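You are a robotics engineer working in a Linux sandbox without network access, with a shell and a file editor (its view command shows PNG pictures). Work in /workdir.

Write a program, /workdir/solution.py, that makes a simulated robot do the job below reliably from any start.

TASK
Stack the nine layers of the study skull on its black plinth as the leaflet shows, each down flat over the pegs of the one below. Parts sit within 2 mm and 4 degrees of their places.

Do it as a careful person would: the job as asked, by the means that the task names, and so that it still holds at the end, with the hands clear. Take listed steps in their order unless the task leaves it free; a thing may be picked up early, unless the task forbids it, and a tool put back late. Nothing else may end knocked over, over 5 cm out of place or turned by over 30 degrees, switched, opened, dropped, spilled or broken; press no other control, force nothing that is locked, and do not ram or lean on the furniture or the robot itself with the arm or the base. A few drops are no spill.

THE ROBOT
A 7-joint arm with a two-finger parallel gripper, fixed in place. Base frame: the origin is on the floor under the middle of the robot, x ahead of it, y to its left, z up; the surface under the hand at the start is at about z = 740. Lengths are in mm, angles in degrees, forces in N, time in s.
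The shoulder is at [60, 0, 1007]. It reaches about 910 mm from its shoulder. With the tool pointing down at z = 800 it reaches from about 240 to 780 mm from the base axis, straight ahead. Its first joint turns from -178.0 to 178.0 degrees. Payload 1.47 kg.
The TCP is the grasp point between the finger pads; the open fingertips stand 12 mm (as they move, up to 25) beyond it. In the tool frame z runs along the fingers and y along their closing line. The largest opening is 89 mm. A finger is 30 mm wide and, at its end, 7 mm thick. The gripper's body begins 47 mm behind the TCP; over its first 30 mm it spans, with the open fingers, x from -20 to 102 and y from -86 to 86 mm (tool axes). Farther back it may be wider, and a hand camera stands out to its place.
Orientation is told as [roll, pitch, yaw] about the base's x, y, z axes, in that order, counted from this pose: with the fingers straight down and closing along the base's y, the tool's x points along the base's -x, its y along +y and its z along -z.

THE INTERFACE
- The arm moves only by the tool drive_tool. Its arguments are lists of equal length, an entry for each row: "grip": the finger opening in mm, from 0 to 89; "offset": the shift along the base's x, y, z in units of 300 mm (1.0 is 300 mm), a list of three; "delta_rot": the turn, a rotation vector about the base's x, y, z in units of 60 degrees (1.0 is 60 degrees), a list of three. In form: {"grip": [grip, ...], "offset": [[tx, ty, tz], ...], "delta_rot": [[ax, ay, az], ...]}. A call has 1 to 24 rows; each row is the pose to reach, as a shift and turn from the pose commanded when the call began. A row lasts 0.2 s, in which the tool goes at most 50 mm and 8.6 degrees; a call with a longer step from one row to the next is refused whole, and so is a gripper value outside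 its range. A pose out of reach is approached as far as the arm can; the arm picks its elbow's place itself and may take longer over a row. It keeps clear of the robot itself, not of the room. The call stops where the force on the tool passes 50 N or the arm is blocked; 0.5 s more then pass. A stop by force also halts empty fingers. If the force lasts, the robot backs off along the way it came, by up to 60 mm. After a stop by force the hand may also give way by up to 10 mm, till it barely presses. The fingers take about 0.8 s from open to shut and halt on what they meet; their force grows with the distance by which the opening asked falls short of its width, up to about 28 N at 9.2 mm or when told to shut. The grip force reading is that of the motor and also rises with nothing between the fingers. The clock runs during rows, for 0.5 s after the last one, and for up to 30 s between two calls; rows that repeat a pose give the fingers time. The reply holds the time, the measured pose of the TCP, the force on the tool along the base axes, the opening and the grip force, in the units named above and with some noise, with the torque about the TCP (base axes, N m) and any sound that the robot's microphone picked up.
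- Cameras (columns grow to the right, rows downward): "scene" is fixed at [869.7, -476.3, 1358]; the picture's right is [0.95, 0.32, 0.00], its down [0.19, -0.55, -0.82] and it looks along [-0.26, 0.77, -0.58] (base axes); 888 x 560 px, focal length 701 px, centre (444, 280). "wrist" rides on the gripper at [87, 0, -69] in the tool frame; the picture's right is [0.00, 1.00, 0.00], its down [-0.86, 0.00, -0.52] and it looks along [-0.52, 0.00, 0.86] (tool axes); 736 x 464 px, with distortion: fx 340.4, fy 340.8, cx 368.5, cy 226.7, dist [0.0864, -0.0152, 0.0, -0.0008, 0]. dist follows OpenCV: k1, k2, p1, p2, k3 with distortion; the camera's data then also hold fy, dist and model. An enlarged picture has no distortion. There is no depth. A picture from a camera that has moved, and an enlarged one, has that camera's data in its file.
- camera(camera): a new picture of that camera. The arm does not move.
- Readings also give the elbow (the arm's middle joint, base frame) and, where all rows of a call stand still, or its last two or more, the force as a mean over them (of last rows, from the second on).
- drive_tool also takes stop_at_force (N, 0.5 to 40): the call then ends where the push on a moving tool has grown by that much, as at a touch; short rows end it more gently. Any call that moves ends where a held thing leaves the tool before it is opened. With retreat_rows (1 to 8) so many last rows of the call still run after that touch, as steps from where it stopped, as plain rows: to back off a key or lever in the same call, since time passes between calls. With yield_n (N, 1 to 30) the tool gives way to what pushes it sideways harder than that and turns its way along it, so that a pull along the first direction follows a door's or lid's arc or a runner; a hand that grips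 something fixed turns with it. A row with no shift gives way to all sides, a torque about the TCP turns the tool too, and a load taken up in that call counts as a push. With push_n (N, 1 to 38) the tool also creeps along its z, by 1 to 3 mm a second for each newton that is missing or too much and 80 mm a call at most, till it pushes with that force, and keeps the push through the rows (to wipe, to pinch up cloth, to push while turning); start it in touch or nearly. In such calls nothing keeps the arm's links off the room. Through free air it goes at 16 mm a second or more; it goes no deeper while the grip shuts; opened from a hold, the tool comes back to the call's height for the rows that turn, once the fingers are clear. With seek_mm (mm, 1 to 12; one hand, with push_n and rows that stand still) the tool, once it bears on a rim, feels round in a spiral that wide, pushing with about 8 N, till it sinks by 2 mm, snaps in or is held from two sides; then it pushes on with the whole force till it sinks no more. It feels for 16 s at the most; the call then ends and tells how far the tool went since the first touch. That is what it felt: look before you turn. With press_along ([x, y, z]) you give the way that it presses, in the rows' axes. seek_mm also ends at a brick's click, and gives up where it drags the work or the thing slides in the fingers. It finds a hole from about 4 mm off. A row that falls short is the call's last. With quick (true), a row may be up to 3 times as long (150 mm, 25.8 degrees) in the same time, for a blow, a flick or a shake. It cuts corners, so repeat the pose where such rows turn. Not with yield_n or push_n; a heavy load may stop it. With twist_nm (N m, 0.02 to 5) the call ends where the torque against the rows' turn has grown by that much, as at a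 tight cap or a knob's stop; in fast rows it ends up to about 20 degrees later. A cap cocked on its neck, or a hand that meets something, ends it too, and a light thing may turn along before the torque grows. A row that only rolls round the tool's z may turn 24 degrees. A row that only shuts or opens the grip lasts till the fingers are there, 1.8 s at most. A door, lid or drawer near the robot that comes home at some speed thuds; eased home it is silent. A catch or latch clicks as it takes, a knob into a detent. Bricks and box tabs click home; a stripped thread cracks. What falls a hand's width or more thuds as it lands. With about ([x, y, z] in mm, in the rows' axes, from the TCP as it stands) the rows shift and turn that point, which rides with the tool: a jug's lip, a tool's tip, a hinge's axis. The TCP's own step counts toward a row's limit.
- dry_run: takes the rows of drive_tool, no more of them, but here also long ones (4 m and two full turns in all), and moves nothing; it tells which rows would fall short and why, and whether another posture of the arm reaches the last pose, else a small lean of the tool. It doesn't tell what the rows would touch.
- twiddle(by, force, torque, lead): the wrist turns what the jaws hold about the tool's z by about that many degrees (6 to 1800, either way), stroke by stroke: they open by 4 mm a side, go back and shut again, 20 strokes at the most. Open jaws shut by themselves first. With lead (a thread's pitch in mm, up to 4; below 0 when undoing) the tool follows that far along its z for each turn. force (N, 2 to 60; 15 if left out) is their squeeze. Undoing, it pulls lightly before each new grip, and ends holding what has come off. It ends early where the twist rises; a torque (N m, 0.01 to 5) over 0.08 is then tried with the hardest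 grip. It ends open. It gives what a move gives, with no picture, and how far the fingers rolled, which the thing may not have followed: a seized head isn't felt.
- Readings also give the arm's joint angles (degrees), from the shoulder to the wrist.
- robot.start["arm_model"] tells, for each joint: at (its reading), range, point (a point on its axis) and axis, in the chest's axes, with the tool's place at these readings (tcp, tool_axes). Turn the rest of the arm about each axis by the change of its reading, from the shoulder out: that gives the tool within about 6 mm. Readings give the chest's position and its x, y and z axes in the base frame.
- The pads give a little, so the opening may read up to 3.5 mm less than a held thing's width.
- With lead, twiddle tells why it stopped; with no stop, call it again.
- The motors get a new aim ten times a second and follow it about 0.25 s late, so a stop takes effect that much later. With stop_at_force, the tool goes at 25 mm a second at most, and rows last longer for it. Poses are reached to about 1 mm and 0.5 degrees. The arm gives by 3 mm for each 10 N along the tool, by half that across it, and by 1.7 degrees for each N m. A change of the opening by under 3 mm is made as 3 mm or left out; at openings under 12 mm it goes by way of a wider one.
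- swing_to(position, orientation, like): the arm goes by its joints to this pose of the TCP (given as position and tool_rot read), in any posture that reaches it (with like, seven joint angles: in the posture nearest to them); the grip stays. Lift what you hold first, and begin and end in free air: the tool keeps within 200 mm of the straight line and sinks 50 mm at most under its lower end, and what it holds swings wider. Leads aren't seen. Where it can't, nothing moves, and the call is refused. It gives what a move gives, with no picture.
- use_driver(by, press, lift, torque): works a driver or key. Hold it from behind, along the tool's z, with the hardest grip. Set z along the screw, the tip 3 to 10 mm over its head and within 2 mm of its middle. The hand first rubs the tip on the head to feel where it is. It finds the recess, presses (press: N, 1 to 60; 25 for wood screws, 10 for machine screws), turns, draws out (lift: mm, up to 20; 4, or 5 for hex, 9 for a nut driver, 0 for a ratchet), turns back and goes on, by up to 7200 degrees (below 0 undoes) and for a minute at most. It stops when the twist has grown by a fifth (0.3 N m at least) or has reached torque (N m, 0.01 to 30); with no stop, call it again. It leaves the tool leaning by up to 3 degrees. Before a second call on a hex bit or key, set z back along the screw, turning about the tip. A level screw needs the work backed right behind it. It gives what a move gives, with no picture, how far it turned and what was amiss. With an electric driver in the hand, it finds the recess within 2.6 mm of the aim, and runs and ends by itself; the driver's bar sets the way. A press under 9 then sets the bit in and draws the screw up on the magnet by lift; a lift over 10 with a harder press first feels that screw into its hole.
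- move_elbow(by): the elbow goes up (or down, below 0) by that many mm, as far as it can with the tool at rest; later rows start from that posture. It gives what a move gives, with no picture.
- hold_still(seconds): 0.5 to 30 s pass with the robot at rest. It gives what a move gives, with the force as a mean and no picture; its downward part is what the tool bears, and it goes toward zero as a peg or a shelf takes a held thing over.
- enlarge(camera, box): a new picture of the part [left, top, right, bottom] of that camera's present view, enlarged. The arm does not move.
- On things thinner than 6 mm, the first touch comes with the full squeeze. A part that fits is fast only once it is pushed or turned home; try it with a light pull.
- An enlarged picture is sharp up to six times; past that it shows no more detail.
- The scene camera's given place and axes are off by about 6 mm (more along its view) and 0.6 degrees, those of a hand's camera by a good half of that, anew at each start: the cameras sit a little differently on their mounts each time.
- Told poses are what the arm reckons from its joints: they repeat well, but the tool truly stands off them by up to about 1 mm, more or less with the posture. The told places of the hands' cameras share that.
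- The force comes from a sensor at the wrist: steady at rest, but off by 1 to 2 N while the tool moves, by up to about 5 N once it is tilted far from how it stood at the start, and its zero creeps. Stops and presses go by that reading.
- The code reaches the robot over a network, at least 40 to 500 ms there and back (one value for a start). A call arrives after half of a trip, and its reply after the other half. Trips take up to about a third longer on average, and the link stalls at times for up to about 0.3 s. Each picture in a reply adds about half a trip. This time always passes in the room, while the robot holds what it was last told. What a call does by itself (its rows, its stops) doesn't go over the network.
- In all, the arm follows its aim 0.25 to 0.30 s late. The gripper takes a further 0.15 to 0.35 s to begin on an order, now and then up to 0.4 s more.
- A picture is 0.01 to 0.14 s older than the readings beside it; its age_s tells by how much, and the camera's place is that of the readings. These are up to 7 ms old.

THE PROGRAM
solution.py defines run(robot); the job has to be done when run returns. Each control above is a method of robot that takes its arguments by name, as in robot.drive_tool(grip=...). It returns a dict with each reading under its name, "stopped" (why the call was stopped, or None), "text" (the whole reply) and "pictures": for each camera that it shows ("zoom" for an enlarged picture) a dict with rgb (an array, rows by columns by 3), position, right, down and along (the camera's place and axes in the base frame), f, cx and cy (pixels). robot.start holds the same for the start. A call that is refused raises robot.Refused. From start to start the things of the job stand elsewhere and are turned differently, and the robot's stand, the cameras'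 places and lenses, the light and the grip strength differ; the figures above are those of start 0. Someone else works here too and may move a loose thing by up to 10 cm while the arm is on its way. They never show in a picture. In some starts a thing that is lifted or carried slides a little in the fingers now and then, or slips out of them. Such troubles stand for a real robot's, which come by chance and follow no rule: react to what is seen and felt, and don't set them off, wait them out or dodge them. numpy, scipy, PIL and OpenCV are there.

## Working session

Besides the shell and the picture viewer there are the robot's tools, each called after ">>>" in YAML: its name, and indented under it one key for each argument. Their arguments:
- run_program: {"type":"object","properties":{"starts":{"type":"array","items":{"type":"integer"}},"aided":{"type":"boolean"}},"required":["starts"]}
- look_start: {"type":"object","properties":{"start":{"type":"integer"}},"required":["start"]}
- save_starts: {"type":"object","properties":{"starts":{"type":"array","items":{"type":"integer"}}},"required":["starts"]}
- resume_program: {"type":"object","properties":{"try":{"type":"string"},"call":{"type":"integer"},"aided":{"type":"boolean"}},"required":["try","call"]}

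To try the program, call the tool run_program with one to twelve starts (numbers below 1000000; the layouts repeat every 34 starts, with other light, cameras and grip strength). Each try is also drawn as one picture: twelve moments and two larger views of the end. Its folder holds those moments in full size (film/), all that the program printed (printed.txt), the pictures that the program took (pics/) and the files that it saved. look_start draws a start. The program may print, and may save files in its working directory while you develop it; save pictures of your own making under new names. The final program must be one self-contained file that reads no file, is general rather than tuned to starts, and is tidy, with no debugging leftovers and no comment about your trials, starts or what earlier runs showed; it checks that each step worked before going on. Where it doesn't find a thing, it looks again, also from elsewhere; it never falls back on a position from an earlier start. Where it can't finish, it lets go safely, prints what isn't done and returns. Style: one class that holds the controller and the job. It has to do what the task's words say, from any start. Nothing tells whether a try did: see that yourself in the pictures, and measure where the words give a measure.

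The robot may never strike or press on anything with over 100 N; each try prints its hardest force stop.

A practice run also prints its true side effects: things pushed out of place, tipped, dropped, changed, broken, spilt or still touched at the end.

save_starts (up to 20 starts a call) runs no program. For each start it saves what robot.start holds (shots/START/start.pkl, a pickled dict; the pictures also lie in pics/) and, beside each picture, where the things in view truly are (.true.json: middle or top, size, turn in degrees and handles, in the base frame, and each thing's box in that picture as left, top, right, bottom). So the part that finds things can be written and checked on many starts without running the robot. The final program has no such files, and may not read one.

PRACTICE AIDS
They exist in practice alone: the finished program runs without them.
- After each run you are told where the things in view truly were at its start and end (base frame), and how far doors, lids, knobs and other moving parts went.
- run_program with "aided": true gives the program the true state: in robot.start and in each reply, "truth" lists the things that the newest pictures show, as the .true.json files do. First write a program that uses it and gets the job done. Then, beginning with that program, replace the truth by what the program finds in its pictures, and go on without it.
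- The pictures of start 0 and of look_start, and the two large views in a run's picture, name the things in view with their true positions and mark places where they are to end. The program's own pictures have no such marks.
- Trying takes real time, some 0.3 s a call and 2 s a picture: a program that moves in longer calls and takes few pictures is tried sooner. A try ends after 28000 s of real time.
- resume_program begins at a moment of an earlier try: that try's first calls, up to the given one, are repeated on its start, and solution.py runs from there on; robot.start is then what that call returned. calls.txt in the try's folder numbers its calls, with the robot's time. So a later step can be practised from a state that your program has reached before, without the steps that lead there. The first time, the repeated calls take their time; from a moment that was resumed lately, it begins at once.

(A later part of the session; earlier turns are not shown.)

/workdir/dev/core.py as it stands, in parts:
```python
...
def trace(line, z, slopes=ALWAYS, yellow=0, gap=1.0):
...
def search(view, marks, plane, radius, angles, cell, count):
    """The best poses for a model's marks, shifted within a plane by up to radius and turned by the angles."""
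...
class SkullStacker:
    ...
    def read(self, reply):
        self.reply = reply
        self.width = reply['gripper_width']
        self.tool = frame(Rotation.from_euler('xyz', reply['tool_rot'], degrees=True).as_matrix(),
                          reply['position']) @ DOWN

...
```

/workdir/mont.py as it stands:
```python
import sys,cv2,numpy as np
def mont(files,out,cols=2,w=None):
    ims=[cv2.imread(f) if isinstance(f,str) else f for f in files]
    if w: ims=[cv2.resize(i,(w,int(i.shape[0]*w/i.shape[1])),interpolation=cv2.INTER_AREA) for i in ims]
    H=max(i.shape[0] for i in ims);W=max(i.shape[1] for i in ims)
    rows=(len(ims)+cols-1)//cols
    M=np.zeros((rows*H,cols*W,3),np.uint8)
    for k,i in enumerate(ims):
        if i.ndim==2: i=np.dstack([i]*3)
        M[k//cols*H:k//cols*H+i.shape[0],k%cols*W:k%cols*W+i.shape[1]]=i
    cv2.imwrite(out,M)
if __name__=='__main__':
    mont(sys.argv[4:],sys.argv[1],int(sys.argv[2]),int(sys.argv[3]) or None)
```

>>> run_program:
  starts: [1]
  aided: true

```text
start 1: the program ran to its end; ended at 128 s after 75 calls; force stops 0; side effects: none; picture: runs/014_start1/film.png
truly, at the start (base frame, mm): skull plinth middle [606.0, 258.0, 751.0], turned 128.0 degrees; chin layer middle [683.0, 75.0, 757.0], turned -44.0 degrees; lower teeth layer middle [493.0, 450.0, 757.0], turned -44.0 degrees; upper teeth layer middle [888.0, 116.0, 757.0], turned -44.0 degrees; cheek layer middle [802.0, 205.0, 757.0], turned 118.0 degrees; eye layer middle [393.0, 293.0, 757.0], turned 122.0 degrees; brow layer middle [753.0, -37.0, 757.0], turned -68.0 degrees; forehead layer middle [425.0, 593.0, 757.0], turned -123.0 degrees; dome layer middle [254.0, 387.0, 756.0], turned -164.0 degrees; crown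 layer middle [357.0, 485.0, 762.0], turned 32.0 degrees
truly, at the end (base frame, mm): skull plinth middle [606.0, 258.0, 751.0], turned 128.0 degrees; chin layer middle [683.0, 75.0, 757.0], turned -44.0 degrees; lower teeth layer middle [493.0, 450.0, 757.0], turned -44.0 degrees; upper teeth layer middle [888.0, 116.0, 757.0], turned -44.0 degrees; cheek layer middle [802.0, 205.0, 757.0], turned 118.0 degrees; eye layer middle [393.0, 293.0, 757.0], turned 122.0 degrees; brow layer middle [753.0, -37.0, 757.0], turned -68.0 degrees; forehead layer middle [425.0, 593.0, 757.0], turned -123.0 degrees; dome layer middle [254.0, 387.0, 756.0], turned -164.0 degrees; crown layer middle [357.0, 485.0, 762.0], turned 32.0 degrees; layer board middle [787.0, 97.0, 744.0], turned -44.0 degrees
open 18 pitch 0 w 17.6 z 778.6 model 781.0 diff -2.4 F [0.0, -0.1, 0.1] [0.0, 0.0, -142.2]
open 6 pitch 0 w 5.2 z 778.2 model 780.67 diff -2.47 F [-0.2, -0.2, -0.1] [0.0, -0.2, -141.8]
open 40 pitch 0 w 40.0 z 777.5 model 779.89 diff -2.39 F [-0.2, -0.1, 0.1] [0.0, 0.0, -142.2]
open 18 pitch 15 w 18.0 z 781.7 model 784.03 diff -2.33 F [-0.1, -0.1, -0.1] [0.1, 15.0, -141.7]
open 18 pitch 30 w 18.0 z 782.6 model 785.15 diff -2.55 F [-0.1, -0.2, -0.2] [-0.1, 29.9, -142.3]
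open 18 pitch 42 w 18.0 z 782.1 model 784.62 diff -2.52 F [-0.1, -0.3, -0.1] [0.3, 42.1, -141.6]
open 6 pitch 30 w 6.5 z 782.2 model 784.87 diff -2.67 F [0.0, 0.0, -0.2] [-0.3, 29.8, -142.2]
open 18 pitch -15 w 17.6 z 781.4 model 776.27 diff 5.13 F [-0.3, 0.0, 1.5] [0.1, -14.9, -141.8]
same [0.16, 0.27, -0.2, 0.0, 0.0, -0.1]
same [0.16, 0.27, -0.1, 0.0, 0.0, 0.1]
same [0.06, 0.27, -0.2, 0.0, 0.0, 0.0]
same [0.16, 0.27, -0.2, 0.06, -0.08, -0.1]
same [0.16, 0.37, 0.0, 0.06, -0.08, 0.0]
same [0.06, 0.47, 0.0, 0.06, -0.08, 0.0]
same [0.26, 0.37, 0.3, 0.12, -0.16, -0.1]
same [0.16, 0.27, -0.2, 0.12, -0.16, -0.1]
still [0.16, 0.27, -0.2, 0.12, -0.16, -0.1]
still [0.16, 0.27, -0.2, 0.12, -0.16, -0.1]
still [0.16, 0.27, -0.2, 0.12, -0.16, -0.1]
still [0.16, 0.27, -0.2, 0.12, -0.16, -0.1]
small x [-0.14, 0.27, -0.2, 0.12, -0.16, -0.1]
small x [-0.44, 0.27, -0.2, 0.12, -0.16, -0.1]
small x [0.76, 0.07, -0.1, 0.12, -0.16, -0.1]
small x [0.46, 0.07, -0.1, 0.12, -0.16, -0.1]
small x [0.16, 0.07, -0.1, 0.12, -0.16, -0.1]
small x [-0.14, 0.07, -0.1, 0.12, -0.16, -0.1]
small x [0.06, 0.57, -0.3, 0.12, -0.16, -0.1]
small x [-0.24, 0.57, -0.3, 0.12, -0.16, -0.1]
slow down [-0.14, 0.27, 0.2, 0.12, -0.16, -0.1]
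slow down [-0.04, 0.37, -0.2, 0.12, -0.16, -0.1]
slow down [-0.04, 0.57, -0.2, 0.12, -0.16, -0.1]
slow down [0.26, 0.67, 0.1, 0.12, -0.16, -0.1]
clock: 113.2
position: [557.4, 220.5, 816.1]
tool_rot: [0.0, 0.2, -142.1]
force: [-0.2, 0.2, -0.3]
mean force: [-0.16, 0.2, -0.32]
wrist_torque: [-0.03, -0.03, 0.0]
gripper_width: 17.6
finger_force: 0.1
joint angles: [-0.6, 27.6, 26.8, 109.8, -16.8, 46.2, -2.6]
elbow: [238.1, 21.8, 1245.0]
joints allow a turn about the tool's z of: [220.0, -200.0]
chest position: [-0.0, 0.2, 1007.1]
chest axes: [[1.0, 0.0, 0.0], [0.0, 1.0, 0.0], [0.0, 0.0, 1.0]]
```

```bash
cd /workdir && for r in 010_start3 011_start0 011_start1 011_start7 012_start33 012_start5; do echo == $r; sed -n '/PICK dome/,/PICK crown/p' runs/$r/trace.txt | grep -B1 -A2 -E "feel_down|measure_held" | grep -v "^--" | cut -c1-150 | tail -16; done; ls runs/014_start1/pics
```

```text
== 010_start3
   . 184 drive 14 344.7 [439.5, 126.1, 777.2] [-0.1, 0.1, -91.0] F [-0.3, 0.0, 0.2] w 18.0 q [-6, 9, 23, 144, -7, 28, -65]  mean force: [-0.26, -0.09,
 feel_down left 0.58 xy [ 0.35 -0.31]
   . 185 drive 1 346.3 [439.3, 126.1, 776.9] [-0.1, 0.1, -91.0] F [-0.4, -0.3, 0.3] w 14.8 q [-6, 9, 23, 144, -7, 28, -65]  mean force: [-0.29, -0.25,
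   . 186 drive 6 348.1 [439.0, 126.0, 791.8] [-0.1, 0.1, -91.0] F [-0.5, -0.2, -0.4] w 14.8 q [-6, 6, 24, 143, -5, 31, -67]  mean force: [-0.64, -0.17
   T moved dome [439.0, 135.0, 771.0] -1.0 -> [432.0, -147.0, 903.0] -11.0 0
 M 42 measure_held dome sup 0.87 sc 0.51 vs guess [0.15, 0.1, 0.31][-0.21, 0.08, -0.13] z 895.60 tilt 0.33
 M 43 measure_stack forehead sup 0.84 sc 0.84 vs guess [0.46, 0.65, -0.4][0.12, -0.1, -0.19] z 823.67 tilt 0.16
   . 190 drive 7 354.4 [544.0, -177.1, 874.6] [0.0, 0.5, -100.2] F [-0.5, 0.1, -0.4] w 14.8 q [-28, 15, 8, 114, -2, 51, -99]  mean force: [-0.52, 0.05
   T moved dome [432.0, -147.0, 903.0] -11.0 -> [545.0, -168.0, 854.0] -11.0 0
 M 44 measure_held dome sup 0.88 sc 0.51 vs guess [-0.11, -0.1, -0.3][0.16, -0.15, -0.01] z 845.91 tilt 0.23
   . 192 drive 4 356.0 [543.8, -177.0, 875.1] [0.1, 0.4, -100.5] F [-0.6, 0.0, -0.5] w 14.8 q [-28, 15, 8, 115, -2, 51, -98]  mean force: [-0.49, -0.1
   . 193 drive 4 357.4 [543.9, -177.2, 874.9] [-0.1, 0.1, -100.3] F [-0.4, -0.3, -0.4] w 14.8 q [-28, 15, 8, 114, -2, 51, -98]  mean force: [-0.36, -0
   T moved dome [545.0, -169.0, 854.0] -11.0 -> [545.0, -168.0, 842.0] -11.0 0
 feel_down left 1.3 xy [-0.05 -0.12]
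   . 195 drive 1 362.0 [543.8, -177.3, 862.9] [-0.2, 0.1, -100.2] F [-1.0, 0.3, 2.2] w 17.3 q [-27, 16, 8, 115, -3, 50, -98]  mean force: [-0.9, 0.19,
   . 196 drive 6 363.8 [544.3, -177.2, 877.7] [-0.1, 0.1, -100.2] F [-0.5, -0.2, -0.3] w 18.0 q [-28, 15, 8, 114, -2, 52, -98]  mean force: [-0.47, -0
== 011_start0
   . 207 drive 15 403.2 [204.1, 418.1, 773.8] [7.1, 4.4, -166.1] F [0.1, 0.0, 0.8] w 18.0 q [77, 17, -3, 131, -11, 37, 69]  mean force: [0.21, 0.05, 0
 feel_down left 0.06 xy [0.43 0.06]
   . 208 drive 1 404.5 [204.1, 418.0, 773.7] [7.2, 4.4, -166.2] F [0.1, 0.3, 0.2] w 14.7 q [77, 17, -3, 131, -11, 37, 69]  mean force: [0.25, 0.04, 0.
   . 209 drive 6 406.3 [203.8, 418.8, 788.6] [7.1, 4.4, -166.1] F [0.3, 0.0, -0.3] w 14.7 q [76, 15, -3, 130, -10, 39, 68]  mean force: [0.26, -0.04, 
   . 210 drive 22 411.4 [564.3, 344.6, 923.0] [0.1, 0.0, -136.8] F [0.2, 0.3, -0.4] w 14.7 q [40, 30, -7, 84, 4, 66, -11]  mean force: [0.19, 0.07, -0
 M 57 measure_held dome sup 0.87 sc 0.50 vs guess [0.18, 0.56, 0.17][-0.09, 0.02, -0.34] z 894.82 tilt 0.21
 M 58 measure_stack forehead sup 0.99 sc 0.99 vs guess [-0.16, 0.86, 0.21][0.06, -0.05, 0.16] z 823.40 tilt 0.08
 pegs vs nominal [-0.16, 0.83, 0.21][0.0, 0.0, 0.16]
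   . 213 drive 7 414.0 [643.9, 260.3, 873.6] [0.2, 0.0, -136.3] F [0.3, 0.0, -0.1] w 14.7 q [30, 38, -8, 79, 5, 63, -23]  mean force: [0.2, 0.07, -0.2
 M 59 measure_held dome sup 0.86 sc 0.50 vs guess [0.08, -0.42, -0.05][-0.02, -0.09, -0.07] z 845.38 tilt 0.20
   . 215 drive 4 415.8 [643.4, 260.1, 873.7] [0.0, -0.4, -136.4] F [0.2, 0.0, -0.5] w 14.7 q [30, 39, -8, 78, 5, 64, -22]  mean force: [0.25, -0.02, -
   . 216 drive 4 417.2 [643.5, 261.1, 873.9] [0.1, -0.1, -136.6] F [0.3, 0.1, -0.4] w 14.7 q [30, 38, -8, 78, 5, 64, -22]  mean force: [0.26, 0.07, -0
   . 218 drive 14 422.2 [644.0, 260.3, 862.6] [0.1, -0.3, -136.4] F [-0.2, -0.4, 3.3] w 14.7 q [30, 39, -8, 79, 5, 62, -22]  mean force: [-0.28, -0.25
 feel_down left 1.76 xy [ 0.22 -0.25]
   . 219 drive 1 423.6 [644.3, 260.5, 862.3] [0.0, -0.2, -136.3] F [0.0, -0.1, 3.2] w 17.1 q [30, 39, -8, 79, 5, 62, -22]  mean force: [-0.22, -0.21, 
   . 220 drive 6 425.5 [644.3, 260.7, 877.7] [0.1, -0.2, -136.4] F [-0.1, 0.1, 0.0] w 18.0 q [30, 38, -8, 78, 5, 64, -22]  mean force: [0.22, 0.01, 0.
== 011_start1
   . 232 drive 15 468.6 [250.9, 394.2, 774.5] [-0.5, 0.1, -73.9] F [0.4, -0.1, -0.6] w 17.6 q [33, 17, 30, 135, -15, 32, -31]  mean force: [0.48, -0.2
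 feel_down left 0.46 xy [ 0.07 -0.09]
   . 233 drive 1 469.8 [250.9, 394.1, 774.6] [0.0, 0.2, -73.9] F [0.5, -0.5, -0.3] w 14.8 q [34, 16, 30, 135, -15, 31, -31]  mean force: [0.46, -0.25,
   . 234 drive 6 471.6 [251.3, 395.0, 789.3] [0.0, 0.2, -73.9] F [0.3, -0.2, -1.2] w 14.8 q [32, 14, 31, 135, -13, 33, -33]  mean force: [0.43, -0.2, 
   . 235 drive 15 475.3 [526.2, 340.5, 919.4] [-0.1, 0.2, -141.7] F [0.3, -0.1, -0.8] w 14.8 q [24, 23, 14, 95, -6, 62, 2]  mean force: [0.48, -0.09, 
 M 50 measure_held dome sup 0.90 sc 0.51 vs guess [-0.45, 0.01, 0.11][-0.18, -0.03, -0.33] z 890.51 tilt 0.18
 M 51 measure_stack forehead sup 0.98 sc 0.98 vs guess [-0.16, -1.61, -0.11][0.1, 0.13, 0.16] z 819.66 tilt 0.16
 pegs vs nominal [-0.16, -1.64, -0.11][0.0, 0.0, 0.16]
   . 238 drive 7 477.9 [597.6, 250.0, 870.9] [0.4, 0.5, -141.5] F [0.4, -0.3, -1.0] w 14.8 q [16, 29, 11, 95, -6, 56, -9]  mean force: [0.46, -0.23, -
 M 52 measure_held dome sup 0.91 sc 0.53 vs guess [0.55, -0.03, -0.17][0.24, -0.09, 0.01] z 841.79 tilt 0.31
   . 240 drive 4 479.5 [597.5, 249.9, 870.7] [-0.1, 0.2, -141.5] F [0.4, -0.1, -1.0] w 14.8 q [16, 29, 11, 94, -6, 57, -10]  mean force: [0.42, -0.11,
   . 241 drive 4 481.0 [597.8, 249.8, 870.6] [0.4, -0.2, -141.5] F [0.3, -0.5, -1.0] w 14.8 q [16, 29, 11, 94, -7, 58, -9]  mean force: [0.36, -0.33, 
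   . 243 drive 14 485.8 [597.5, 250.1, 859.5] [0.3, 0.2, -141.5] F [0.0, -0.4, 2.5] w 14.8 q [16, 30, 11, 95, -7, 56, -9]  mean force: [0.04, -0.43, 2
 feel_down left 1.58 xy [-0.03  0.22]
   . 244 drive 1 487.2 [597.8, 250.2, 859.0] [0.3, 0.2, -141.5] F [0.3, -0.4, 2.0] w 17.2 q [16, 30, 11, 95, -7, 55, -9]  mean force: [0.13, -0.46, 2.
   . 245 drive 6 489.0 [597.2, 249.9, 874.9] [0.3, 0.2, -141.5] F [0.3, -0.4, -0.8] w 18.0 q [16, 29, 11, 94, -6, 58, -9]  mean force: [0.32, -0.33, -
== 011_start7
   . 235 drive 15 441.3 [325.1, 106.9, 777.0] [-0.1, -0.2, 179.9] F [0.4, -0.1, 1.8] w 17.9 q [9, -10, 14, 166, 7, 24, 17]  mean force: [0.05, -0.09, 
 feel_down left 0.08 xy [0.58 0.3 ]
   . 236 drive 1 442.6 [324.7, 106.8, 776.8] [-0.1, -0.2, 179.9] F [-0.3, -0.2, 0.4] w 14.8 q [9, -10, 14, 166, 7, 24, 17]  mean force: [-0.15, -0.08,
   . 237 drive 6 444.4 [324.5, 106.8, 791.6] [-0.1, -0.2, 179.9] F [0.0, -0.2, -0.4] w 14.8 q [10, -14, 14, 166, 8, 29, 17]  mean force: [-0.11, -0.13
   . 238 drive 15 448.0 [535.7, -93.8, 922.1] [-0.2, 0.2, 167.0] F [-0.1, 0.1, -0.7] w 14.8 q [-8, 5, -3, 118, 1, 56, 1]  mean force: [0.06, 0.05, -0.
 M 53 measure_held dome sup 0.89 sc 0.51 vs guess [-0.53, -0.16, -0.04][-0.23, 0.12, -0.75] z 893.76 tilt 0.56
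 M 54 measure_stack forehead sup 0.98 sc 0.98 vs guess [-0.27, -0.53, 0.28][-0.02, -0.04, 0.13] z 823.29 tilt 0.04
 pegs vs nominal [-0.27, -0.55, 0.28][0.0, 0.0, 0.13]
   . 241 drive 7 450.5 [507.9, -206.3, 873.8] [0.3, -0.3, 167.4] F [-0.2, -0.2, -0.6] w 14.8 q [-16, 11, -9, 120, 2, 50, -13]  mean force: [-0.16, -0.
 M 55 measure_held dome sup 0.90 sc 0.51 vs guess [-0.15, 0.25, 0.02][0.18, -0.08, -0.03] z 845.39 tilt 0.34
   . 243 drive 4 452.1 [508.8, -205.6, 874.1] [-0.1, -0.1, 167.8] F [-0.1, -0.2, -0.4] w 14.8 q [-16, 11, -9, 120, 2, 50, -14]  mean force: [-0.09, -0
   . 244 drive 4 453.5 [507.4, -206.0, 873.8] [0.2, -0.2, 167.6] F [-0.2, -0.2, -0.6] w 14.8 q [-16, 11, -9, 120, 2, 50, -14]  mean force: [-0.11, -0.
   . 246 drive 14 458.3 [508.5, -206.5, 862.9] [-0.1, -0.1, 167.5] F [-1.1, 0.5, 3.7] w 14.8 q [-16, 12, -9, 120, 3, 48, -14]  mean force: [-1.06, 0.4
 feel_down left 2.04 xy [ 0.39 -0.73]
   . 247 drive 1 460.1 [508.5, -206.4, 863.1] [-0.1, -0.2, 167.5] F [-0.3, 0.2, 0.1] w 17.9 q [-16, 12, -9, 120, 3, 48, -14]  mean force: [-0.1, -0.02
   . 248 drive 6 462.0 [507.7, -206.4, 877.5] [0.1, 0.3, 167.5] F [-0.3, 0.0, -0.3] w 17.9 q [-16, 10, -9, 120, 2, 50, -14]  mean force: [-0.37, 0.01,
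== 012_start33
   . 204 drive 15 409.6 [138.6, 449.2, 777.1] [1.5, 8.9, 143.7] F [0.6, 0.3, -0.4] w 17.9 q [87, 19, -4, 126, -9, 41, 126]  mean force: [0.66, 0.24, -
 feel_down left -0.18 xy [0.32 0.38]
   . 205 drive 1 410.8 [138.6, 449.3, 777.2] [1.5, 8.9, 143.7] F [0.7, 0.4, -0.5] w 14.7 q [87, 19, -4, 126, -9, 41, 126]  mean force: [0.66, 0.28, -0
   . 206 drive 6 412.5 [138.5, 449.0, 792.3] [1.5, 8.9, 143.7] F [0.5, 0.3, -0.8] w 14.7 q [86, 17, -4, 126, -9, 43, 126]  mean force: [0.6, 0.25, -0.
   . 208 drive 10 420.1 [467.3, 398.8, 923.8] [0.0, 0.0, -118.5] F [0.3, -0.1, -0.8] w 14.7 q [46, 21, -2, 97, 1, 62, -18]  mean force: [0.33, -0.01, 
 M 50 measure_held dome sup 0.69 sc 0.40 vs guess [0.13, 0.81, -0.2][-0.04, -0.06, -0.68] z 895.19 tilt 0.13
 M 51 measure_stack forehead sup 0.97 sc 0.97 vs guess [0.02, -0.06, -0.49][0.02, 0.0, 0.33] z 823.34 tilt 0.02
   . 211 drive 8 422.7 [570.2, 344.3, 873.8] [0.1, 0.0, -117.3] F [0.5, 0.0, -0.9] w 14.7 q [38, 33, -6, 87, 4, 60, -31]  mean force: [0.43, -0.03, -0
 M 52 measure_held dome sup 0.92 sc 0.54 vs guess [0.3, -0.12, 0.18][0.1, 0.02, 0.06] z 845.37 tilt 0.12
   . 213 drive 4 424.3 [570.3, 344.3, 873.9] [0.1, 0.1, -117.4] F [0.4, 0.0, -0.8] w 14.7 q [38, 33, -6, 87, 4, 60, -31]  mean force: [0.46, 0.04, -0.
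   . 214 drive 4 425.7 [569.5, 343.5, 874.2] [-0.1, -0.4, -117.4] F [0.3, 0.0, -1.0] w 14.7 q [38, 33, -6, 86, 3, 61, -31]  mean force: [0.32, -0.17, 
   . 216 drive 14 430.5 [570.3, 344.1, 863.2] [0.0, -0.1, -117.6] F [-0.3, -0.3, 2.9] w 14.7 q [38, 34, -6, 87, 4, 59, -30]  mean force: [-0.25, -0.18
 feel_down left 2.24 xy [0.46 0.3 ]
   . 217 drive 1 431.8 [569.8, 344.7, 861.9] [0.1, 0.0, -117.7] F [0.0, -0.2, 2.8] w 17.2 q [38, 34, -5, 88, 4, 59, -30]  mean force: [-0.11, -0.28, 3
   . 218 drive 6 433.6 [569.5, 344.0, 877.6] [0.0, 0.0, -117.6] F [0.4, -0.1, -0.4] w 17.7 q [38, 33, -5, 87, 3, 61, -30]  mean force: [0.41, -0.11, -
== 012_start5
   . 208 drive 15 441.9 [301.1, 545.4, 773.1] [-2.0, -5.6, -29.6] F [-0.2, 0.1, -0.1] w 18.0 q [50, 42, 22, 92, -25, 53, -67]  mean force: [-0.16, 0.1
 feel_down left -0.02 xy [ 0.58 -0.5 ]
   . 209 drive 1 443.3 [301.1, 545.5, 773.1] [-2.0, -5.6, -29.6] F [0.0, -0.1, -0.3] w 14.8 q [50, 42, 22, 92, -25, 53, -67]  mean force: [-0.15, 0.15
   . 210 drive 6 445.2 [301.2, 546.1, 787.9] [-2.0, -5.6, -29.6] F [-0.2, 0.1, -0.7] w 14.8 q [50, 41, 22, 92, -24, 55, -68]  mean force: [-0.3, 0.08,
   . 212 drive 4 451.9 [650.5, 185.2, 924.3] [-0.3, -0.1, -165.9] F [-0.1, 0.4, -0.3] w 14.8 q [21, 31, -5, 81, 3, 68, 2]  mean force: [-0.23, 0.08, -
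 M 51 measure_held dome sup 0.88 sc 0.50 vs guess [-0.03, 0.49, -0.3][0.27, -0.16, -0.93] z 895.67 tilt 0.63
 M 52 measure_stack forehead sup 0.98 sc 0.98 vs guess [0.33, -0.05, -0.28][-0.01, 0.03, -0.02] z 824.12 tilt 0.03
   . 215 drive 7 454.9 [623.1, 295.8, 875.1] [0.6, 0.0, -164.8] F [0.1, 0.2, -0.6] w 14.8 q [31, 38, -5, 79, 3, 63, 11]  mean force: [-0.04, 0.13, -0.
 M 53 measure_held dome sup 0.94 sc 0.54 vs guess [-0.33, -0.05, 0.0][-0.07, 0.07, 0.12] z 846.45 tilt 0.34
   . 217 drive 4 456.8 [623.2, 296.2, 875.6] [0.1, 0.3, -164.7] F [-0.2, 0.0, -0.6] w 14.8 q [31, 37, -4, 80, 3, 63, 11]  mean force: [-0.21, 0.02, -0
   . 218 drive 4 458.4 [623.4, 296.6, 874.7] [0.3, 0.0, -164.9] F [-0.2, 0.2, -0.5] w 14.8 q [31, 38, -4, 79, 3, 63, 11]  mean force: [-0.19, 0.04, -0
   . 220 drive 13 463.2 [623.7, 296.0, 863.6] [0.2, 0.0, -165.1] F [-0.6, -0.1, 2.5] w 14.8 q [31, 38, -4, 80, 3, 62, 11]  mean force: [-0.5, 0.3, 2.0
 feel_down left 1.63 xy [ 0.35 -0.31]
   . 221 drive 1 464.7 [623.7, 296.1, 862.0] [0.2, 0.0, -165.1] F [-0.5, 0.4, 0.7] w 18.0 q [31, 38, -4, 80, 3, 62, 11]  mean force: [-0.43, 0.08, 1.7
   . 222 drive 6 466.7 [623.6, 296.0, 879.2] [0.2, 0.0, -165.1] F [-0.1, 0.2, -0.3] w 18.0 q [31, 37, -4, 79, 3, 64, 11]  mean force: [-0.19, 0.1, -0.
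000_scene.json
000_scene.png
000_wrist.json
000_wrist.png
086_scene.json
086_scene.png
087_zoom.json
087_zoom.png
089_scene.json
089_scene.png
090_zoom.json
090_zoom.png
092_scene.json
092_scene.png
093_zoom.json
093_zoom.png
```

```bash
cd /workdir && python3 - <<'E'
import sys,glob,cv2; sys.path[:0]=['/workdir','/workdir/dev']
from mont import mont
ims=[cv2.imread(f) for f in sorted(glob.glob('runs/014_start1/pics/*zoom.png'))]
mont(ims,'/workdir/a.png',2,800)
E
echo ok
```

```text
ok
```

View /workdir/a.png

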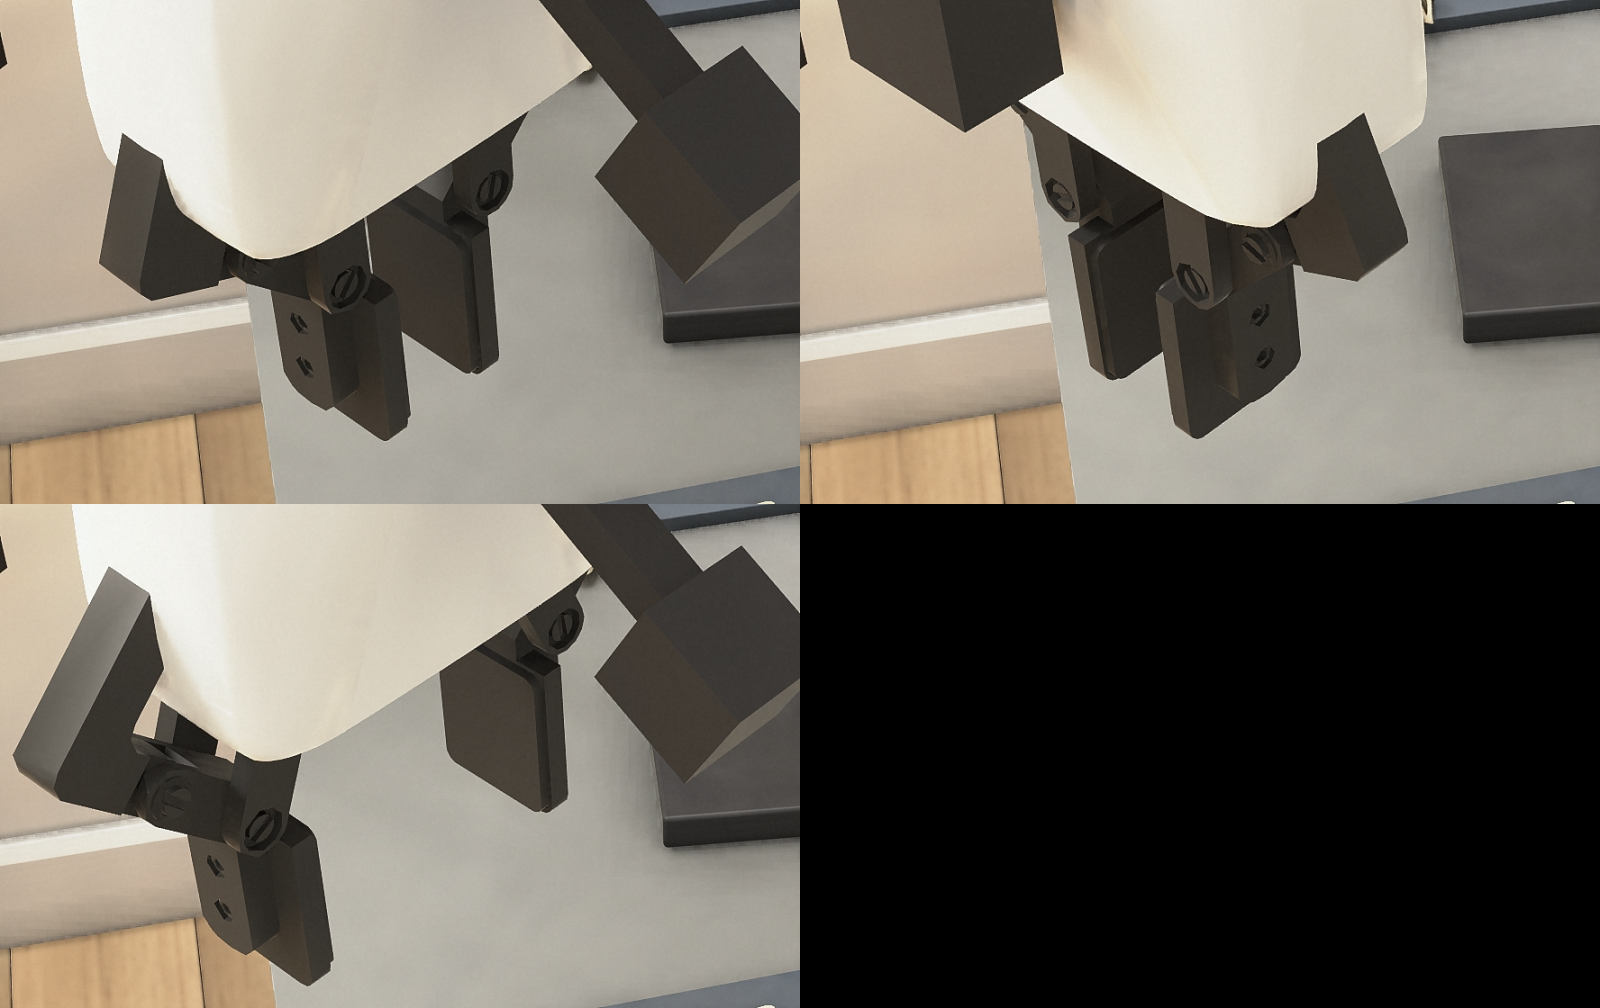

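```bash
cd /workdir && python3 - <<'E'
import re,glob
for f in sorted(glob.glob('runs/01[0-2]_*/trace.txt')):
    L=open(f).read().split('\n'); name=None; out=[]
    for i,l in enumerate(L):
        if l.startswith('PICK'): name=l[5:]
        if l.startswith(' HOLD'): op=re.search(r'open (\d+)',l).group(1)
        if l.startswith(' feel_down'):
            def P(l):
                m=re.search(r'\[(.*?)\] \[.*?\] F \[(.*?)\] w ([\d.]+)',l); return float(m.group(1).split(',')[2]),float(m.group(2).split(',')[2]),float(m.group(3))
            pre=[x for x in L[i-3:i] if x.startswith('   .')][-1]; post=[x for x in L[i+1:i+6] if x.startswith('   .')][:2]
            if len(post)<2: continue
            a,b,c=P(pre),P(post[0]),P(post[1])
            if b[2]>a[2]+1: out.append(f"{name[:5]}:{op} {a[2]}>{b[2]}>{c[2]} sink {a[0]-b[0]:.1f} F {a[1]}>{b[1]}{' S' if 'stopped' in pre else ''}")
    print(f); print('\n'.join('   '+o for o in out if o[:4] in ('dome','lowe','uppe','fore')))
E
```

```text
Traceback (most recent call last):
  File "<stdin>", line 13, in <module>
NameError: name 'op' is not defined
```

```bash
cd /workdir && cat > dev/rel.py <<'E'
import re,glob,sys
for f in sorted(sum((glob.glob(f'runs/{a}*/trace.txt') for a in sys.argv[1:]),[])):
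    L=open(f).read().split('\n'); name=None; out=[]; op='?'
    for i,l in enumerate(L):
        if l.startswith('PICK'): name=l[5:]
        if l.startswith(' HOLD'): op=re.search(r'open (\d+)',l).group(1)
        if l.startswith(' feel_down'):
            def P(l):
                m=re.search(r'\[(.*?)\] \[.*?\] F \[(.*?)\] w ([\d.]+)',l); return float(m.group(1).split(',')[2]),float(m.group(2).split(',')[2]),float(m.group(3))
            pre=[x for x in L[i-5:i] if x.startswith('   .')][-1]; post=[x for x in L[i+1:i+8] if x.startswith('   .')][:2]
            if len(post)<2: continue
            a,b,c=P(pre),P(post[0]),P(post[1])
            if b[2]>a[2]+1: out.append(f"{name[:5]}:{op} {a[2]}>{b[2]}>{c[2]} sink {a[0]-b[0]:.1f} F {a[1]}>{b[1]}{' S' if 'stopped' in pre else ''}")
    print(f); print('\n'.join('   '+o for o in out if o[:4] in ('dome','lowe','uppe','fore')))
E
python3 dev/rel.py 011 012
```

```text
runs/011_start0/trace.txt
   lower:18 14.7>18.3>18.3 sink 2.3 F 2.6>0.1
   upper:20 14.1>20.4>20.4 sink 2.1 F 2.4>0.3
   foreh:24 14.1>24.3>24.3 sink 2.0 F 2.8>0.3
   dome:18 14.7>17.1>18.0 sink 0.3 F 3.3>3.2
runs/011_start1/trace.txt
   lower:18 15.1>18.4>18.4 sink 0.0 F 3.6>-0.3
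   upper:18 6.0>18.0>18.0 sink 0.0 F -0.4>-0.6 S
   upper:20 13.9>19.6>19.6 sink 1.4 F 2.0>-0.6
   foreh:24 13.9>24.4>24.4 sink 1.8 F 1.9>-0.8
   dome:18 14.8>17.2>18.0 sink 0.5 F 2.5>2.0
runs/011_start19/trace.txt
   lower:18 15.4>17.6>17.6 sink 0.0 F 0.3>0.4 S
runs/011_start7/trace.txt
   lower:18 15.2>18.3>18.3 sink -0.1 F 3.4>-0.2
   upper:18 5.9>17.9>17.9 sink 0.0 F -0.4>-0.4 S
   upper:20 14.0>19.5>19.5 sink 0.0 F 0.3>-0.1 S
   foreh:24 14.0>24.6>24.6 sink 0.0 F 3.6>0.1
   dome:18 14.8>17.9>17.9 sink -0.2 F 3.7>0.1
runs/012_start1/trace.txt
   lower:18 14.8>18.4>18.4 sink 2.4 F 2.7>-0.6
runs/012_start12/trace.txt

runs/012_start19/trace.txt
   lower:18 14.7>18.2>18.2 sink 0.6 F 2.4>2.5
   upper:18 6.1>17.9>17.9 sink -0.1 F 0.5>0.4 S
   upper:20 14.1>20.5>20.5 sink 2.4 F 3.4>0.0
   foreh:24 14.1>24.0>24.0 sink 1.5 F 2.1>0.2
   dome:18 14.7>17.3>17.3 sink 2.8 F 4.1>1.8
runs/012_start22/trace.txt
   lower:18 15.1>18.4>18.4 sink 0.1 F 0.4>0.4 S
   lower:18 14.9>17.6>18.4 sink 1.7 F 3.8>1.3
   upper:18 14.0>18.4>18.4 sink 0.2 F 0.6>0.6 S
   upper:20 14.0>20.5>20.5 sink 0.0 F 4.3>0.6
   foreh:24 14.0>24.3>24.3 sink 1.3 F 3.2>0.6
   dome:18 14.9>17.3>17.3 sink 1.7 F 3.2>0.6
runs/012_start33/trace.txt
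   lower:18 15.2>18.4>18.4 sink -0.1 F 3.8>0.2
   upper:20 14.0>20.5>20.5 sink 1.5 F 3.2>0.0
   foreh:18 6.0>17.9>17.9 sink 0.1 F 0.0>-0.1 S
   foreh:24 14.0>24.4>24.4 sink 1.1 F 2.2>-0.3
   dome:18 14.7>17.2>17.7 sink 1.3 F 2.9>2.8
runs/012_start5/trace.txt
   lower:18 15.2>18.0>18.0 sink 0.1 F 3.6>0.2
   upper:20 14.0>20.5>20.5 sink 0.0 F 1.6>1.0 S
   upper:20 14.0>20.5>20.5 sink 2.0 F 2.3>0.2
   foreh:24 14.0>24.5>24.5 sink 1.5 F 2.0>0.1
   dome:18 14.8>18.0>18.0 sink 1.6 F 2.5>0.7
```

```bash
cd /workdir && sed -n 235,240p runs/012_start19/calls.txt | cut -c1-150; cat > solution.py <<'E'
def run(robot):
    def go(g,dz=0,n=1):
        r=robot.drive_tool(grip=[g]*n,offset=[[0,0,dz/300*(i+1)/n] for i in range(n)],delta_rot=[[0,0,0]]*n)
        t=[(x['centre'],x.get('tilt')) for x in (r['truth']['things'] if isinstance(r['truth'],dict) else r['truth']) if 'dome' in x['name']]
        print('grip',g,'dz',dz,'->',r['gripper_width'],r['finger_force'],r['position'],r['force'],t,[l for l in r['text'].split('\n') if 'grip' in l and 'width' not in l])
    go(16.2,2.0); go(16.2); go(0); go(16.6); go(0); go(15.6); go(0); go(17.0); go(0); go(16.2); go(16.2,17,4); go(16.2,20,2)
    for g in (30,18,17,16,30,17,30,16.5,30,16,10,16,10,16.5,10,17): go(g)
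E
```

```text
235 544.4 s drive_tool
236 546.1 s drive_tool
237 549.6 s drive_tool
238 551.3 s drive_tool
239 553.5 s drive_tool
240 556.1 s drive_tool
```

>>> resume_program:
  try: "012_start19"
  call: 237
  aided: true

```text
start 19: the program ran to its end; ended at 594 s after 28 calls; force stops 0; side effects: none; picture: runs/015_start19/film.png
truly, at the start (base frame, mm): skull plinth middle [626.0, 287.0, 751.0], turned -65.0 degrees; chin layer middle [638.0, 57.0, 757.0], turned -45.0 degrees; lower teeth layer middle [524.0, 448.0, 757.0], turned -30.0 degrees; upper teeth layer middle [877.0, 82.0, 757.0], turned 163.0 degrees; cheek layer middle [763.0, 182.0, 757.0], turned -45.0 degrees; eye layer middle [393.0, 276.0, 757.0], turned 131.0 degrees; brow layer middle [744.0, -33.0, 757.0], turned -150.0 degrees; forehead layer middle [505.0, 592.0, 754.0], turned -46.0 degrees; dome layer middle [268.0, 377.0, 756.0], turned 98.0 degrees; crown layer middle [329.0, 499.0, 762.0], turned -69.0 degrees; skull board middle [397.0, 410.0, 744.0], turned -47.0 degrees
truly, at the end (base frame, mm): skull plinth middle [626.0, 287.0, 751.0], turned -65.0 degrees; chin layer middle [624.0, 286.0, 765.0], turned -66.0 degrees; lower teeth layer middle [631.0, 289.0, 776.0], turned -66.0 degrees; upper teeth layer middle [635.0, 291.0, 787.0], turned -65.0 degrees; cheek layer middle [639.0, 294.0, 799.0], turned -65.0 degrees; eye layer middle [642.0, 295.0, 810.0], turned -65.0 degrees; brow layer middle [641.0, 295.0, 821.0], turned -65.0 degrees; forehead layer middle [645.0, 296.0, 832.0], turned -65.0 degrees; dome layer middle [642.0, 295.0, 842.0], turned -65.0 degrees; crown layer middle [329.0, 499.0, 762.0], turned -69.0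 degrees; skull leaflet middle [842.0, 413.0, 873.0], turned -43.0 degrees; layer board middle [742.0, 78.0, 744.0], turned -45.0 degrees; skull board middle [397.0, 410.0, 744.0], turned -47.0 degrees
 -> 14.7 28.1 [632.3, 291.0, 861.4] [-0.2, 0.5, 0.5] [([641.0, 295.0, 842.0], 0)] []
grip 16.6 dz 0 -> 17.6 0.0 [633.1, 290.4, 861.9] [-0.2, 0.6, 0.6] [([642.0, 295.0, 842.0], 0)] []
grip 0 dz 0 -> 15.4 27.5 [633.0, 290.5, 862.1] [-0.2, 0.5, 0.4] [([642.0, 295.0, 842.0], 0)] []
grip 15.6 dz 0 -> 14.7 4.1 [632.8, 290.6, 861.9] [-0.3, 0.4, 0.2] [([642.0, 295.0, 842.0], 0)] []
grip 0 dz 0 -> 14.7 24.1 [632.7, 290.6, 861.9] [-0.3, 0.6, 0.4] [([642.0, 295.0, 842.0], 0)] []
grip 17.0 dz 0 -> 17.3 0.1 [632.8, 290.6, 861.8] [-0.3, 0.4, 0.3] [([642.0, 294.0, 842.0], 0)] []
grip 0 dz 0 -> 14.7 28.0 [632.8, 290.6, 861.8] [-0.3, 0.5, 0.3] [([642.0, 295.0, 842.0], 0)] []
grip 16.2 dz 0 -> 16.0 0.2 [632.7, 290.5, 861.9] [-0.3, 0.4, 0.2] [([642.0, 295.0, 842.0], 0)] []
grip 16.2 dz 17 -> 16.0 0.0 [633.2, 290.7, 879.4] [-0.4, 0.2, 0.0] [([642.0, 295.0, 842.0], 0)] []
grip 16.2 dz 20 -> 16.0 0.0 [632.2, 290.6, 899.2] [-0.5, 0.5, 0.2] [([642.0, 295.0, 842.0], 0)] []
grip 30 dz 0 -> 30.1 0.2 [632.2, 290.8, 899.4] [-0.4, 0.4, 0.2] [([642.0, 295.0, 842.0], 0)] []
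grip 18 dz 0 -> 17.9 0.1 [632.2, 290.8, 899.4] [-0.6, 0.4, 0.1] [([642.0, 295.0, 842.0], 0)] []
grip 17 dz 0 -> 17.9 0.1 [632.2, 290.8, 899.4] [-0.5, 0.3, 0.0] [([642.0, 295.0, 842.0], 0)] []
grip 16 dz 0 -> 14.7 0.1 [632.2, 290.8, 899.4] [-0.4, 0.4, 0.1] [([642.0, 295.0, 842.0], 0)] []
grip 30 dz 0 -> 30.1 0.1 [632.2, 290.8, 899.4] [-0.5, 0.4, 0.1] [([642.0, 295.0, 842.0], 0)] []
grip 17 dz 0 -> 16.6 0.2 [632.2, 290.8, 899.4] [-0.4, 0.6, 0.1] [([642.0, 295.0, 842.0], 0)] []
grip 30 dz 0 -> 30.1 0.1 [632.2, 290.8, 899.4] [-0.4, 0.4, 0.1] [([642.0, 295.0, 842.0], 0)] []
grip 16.5 dz 0 -> 16.0 0.2 [632.2, 290.8, 899.4] [-0.4, 0.4, 0.1] [([642.0, 295.0, 842.0], 0)] []
grip 30 dz 0 -> 30.1 0.0 [632.2, 290.8, 899.4] [-0.4, 0.5, 0.1] [([642.0, 295.0, 842.0], 0)] []
grip 16 dz 0 -> 16.0 0.1 [632.2, 290.8, 899.4] [-0.4, 0.5, 0.2] [([642.0, 295.0, 842.0], 0)] []
grip 10 dz 0 -> 9.9 0.1 [632.2, 290.8, 899.4] [-0.4, 0.3, 0.1] [([642.0, 295.0, 842.0], 0)] []
grip 16 dz 0 -> 16.0 0.0 [632.2, 290.8, 899.4] [-0.4, 0.5, 0.2] [([642.0, 295.0, 842.0], 0)] []
grip 10 dz 0 -> 9.9 0.0 [632.2, 290.8, 899.4] [-0.3, 0.4, 0.1] [([642.0, 295.0, 842.0], 0)] []
grip 16.5 dz 0 -> 16.0 0.0 [632.2, 290.8, 899.4] [-0.4, 0.4, 0.1] [([642.0, 295.0, 842.0], 0)] []
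grip 10 dz 0 -> 9.9 0.0 [632.2, 290.8, 899.4] [-0.4, 0.4, 0.2] [([642.0, 295.0, 842.0], 0)] []
grip 17 dz 0 -> 16.6 0.1 [632.2, 290.8, 899.4] [-0.4, 0.4, 0.1] [([642.0, 295.0, 842.0], 0)] []
```

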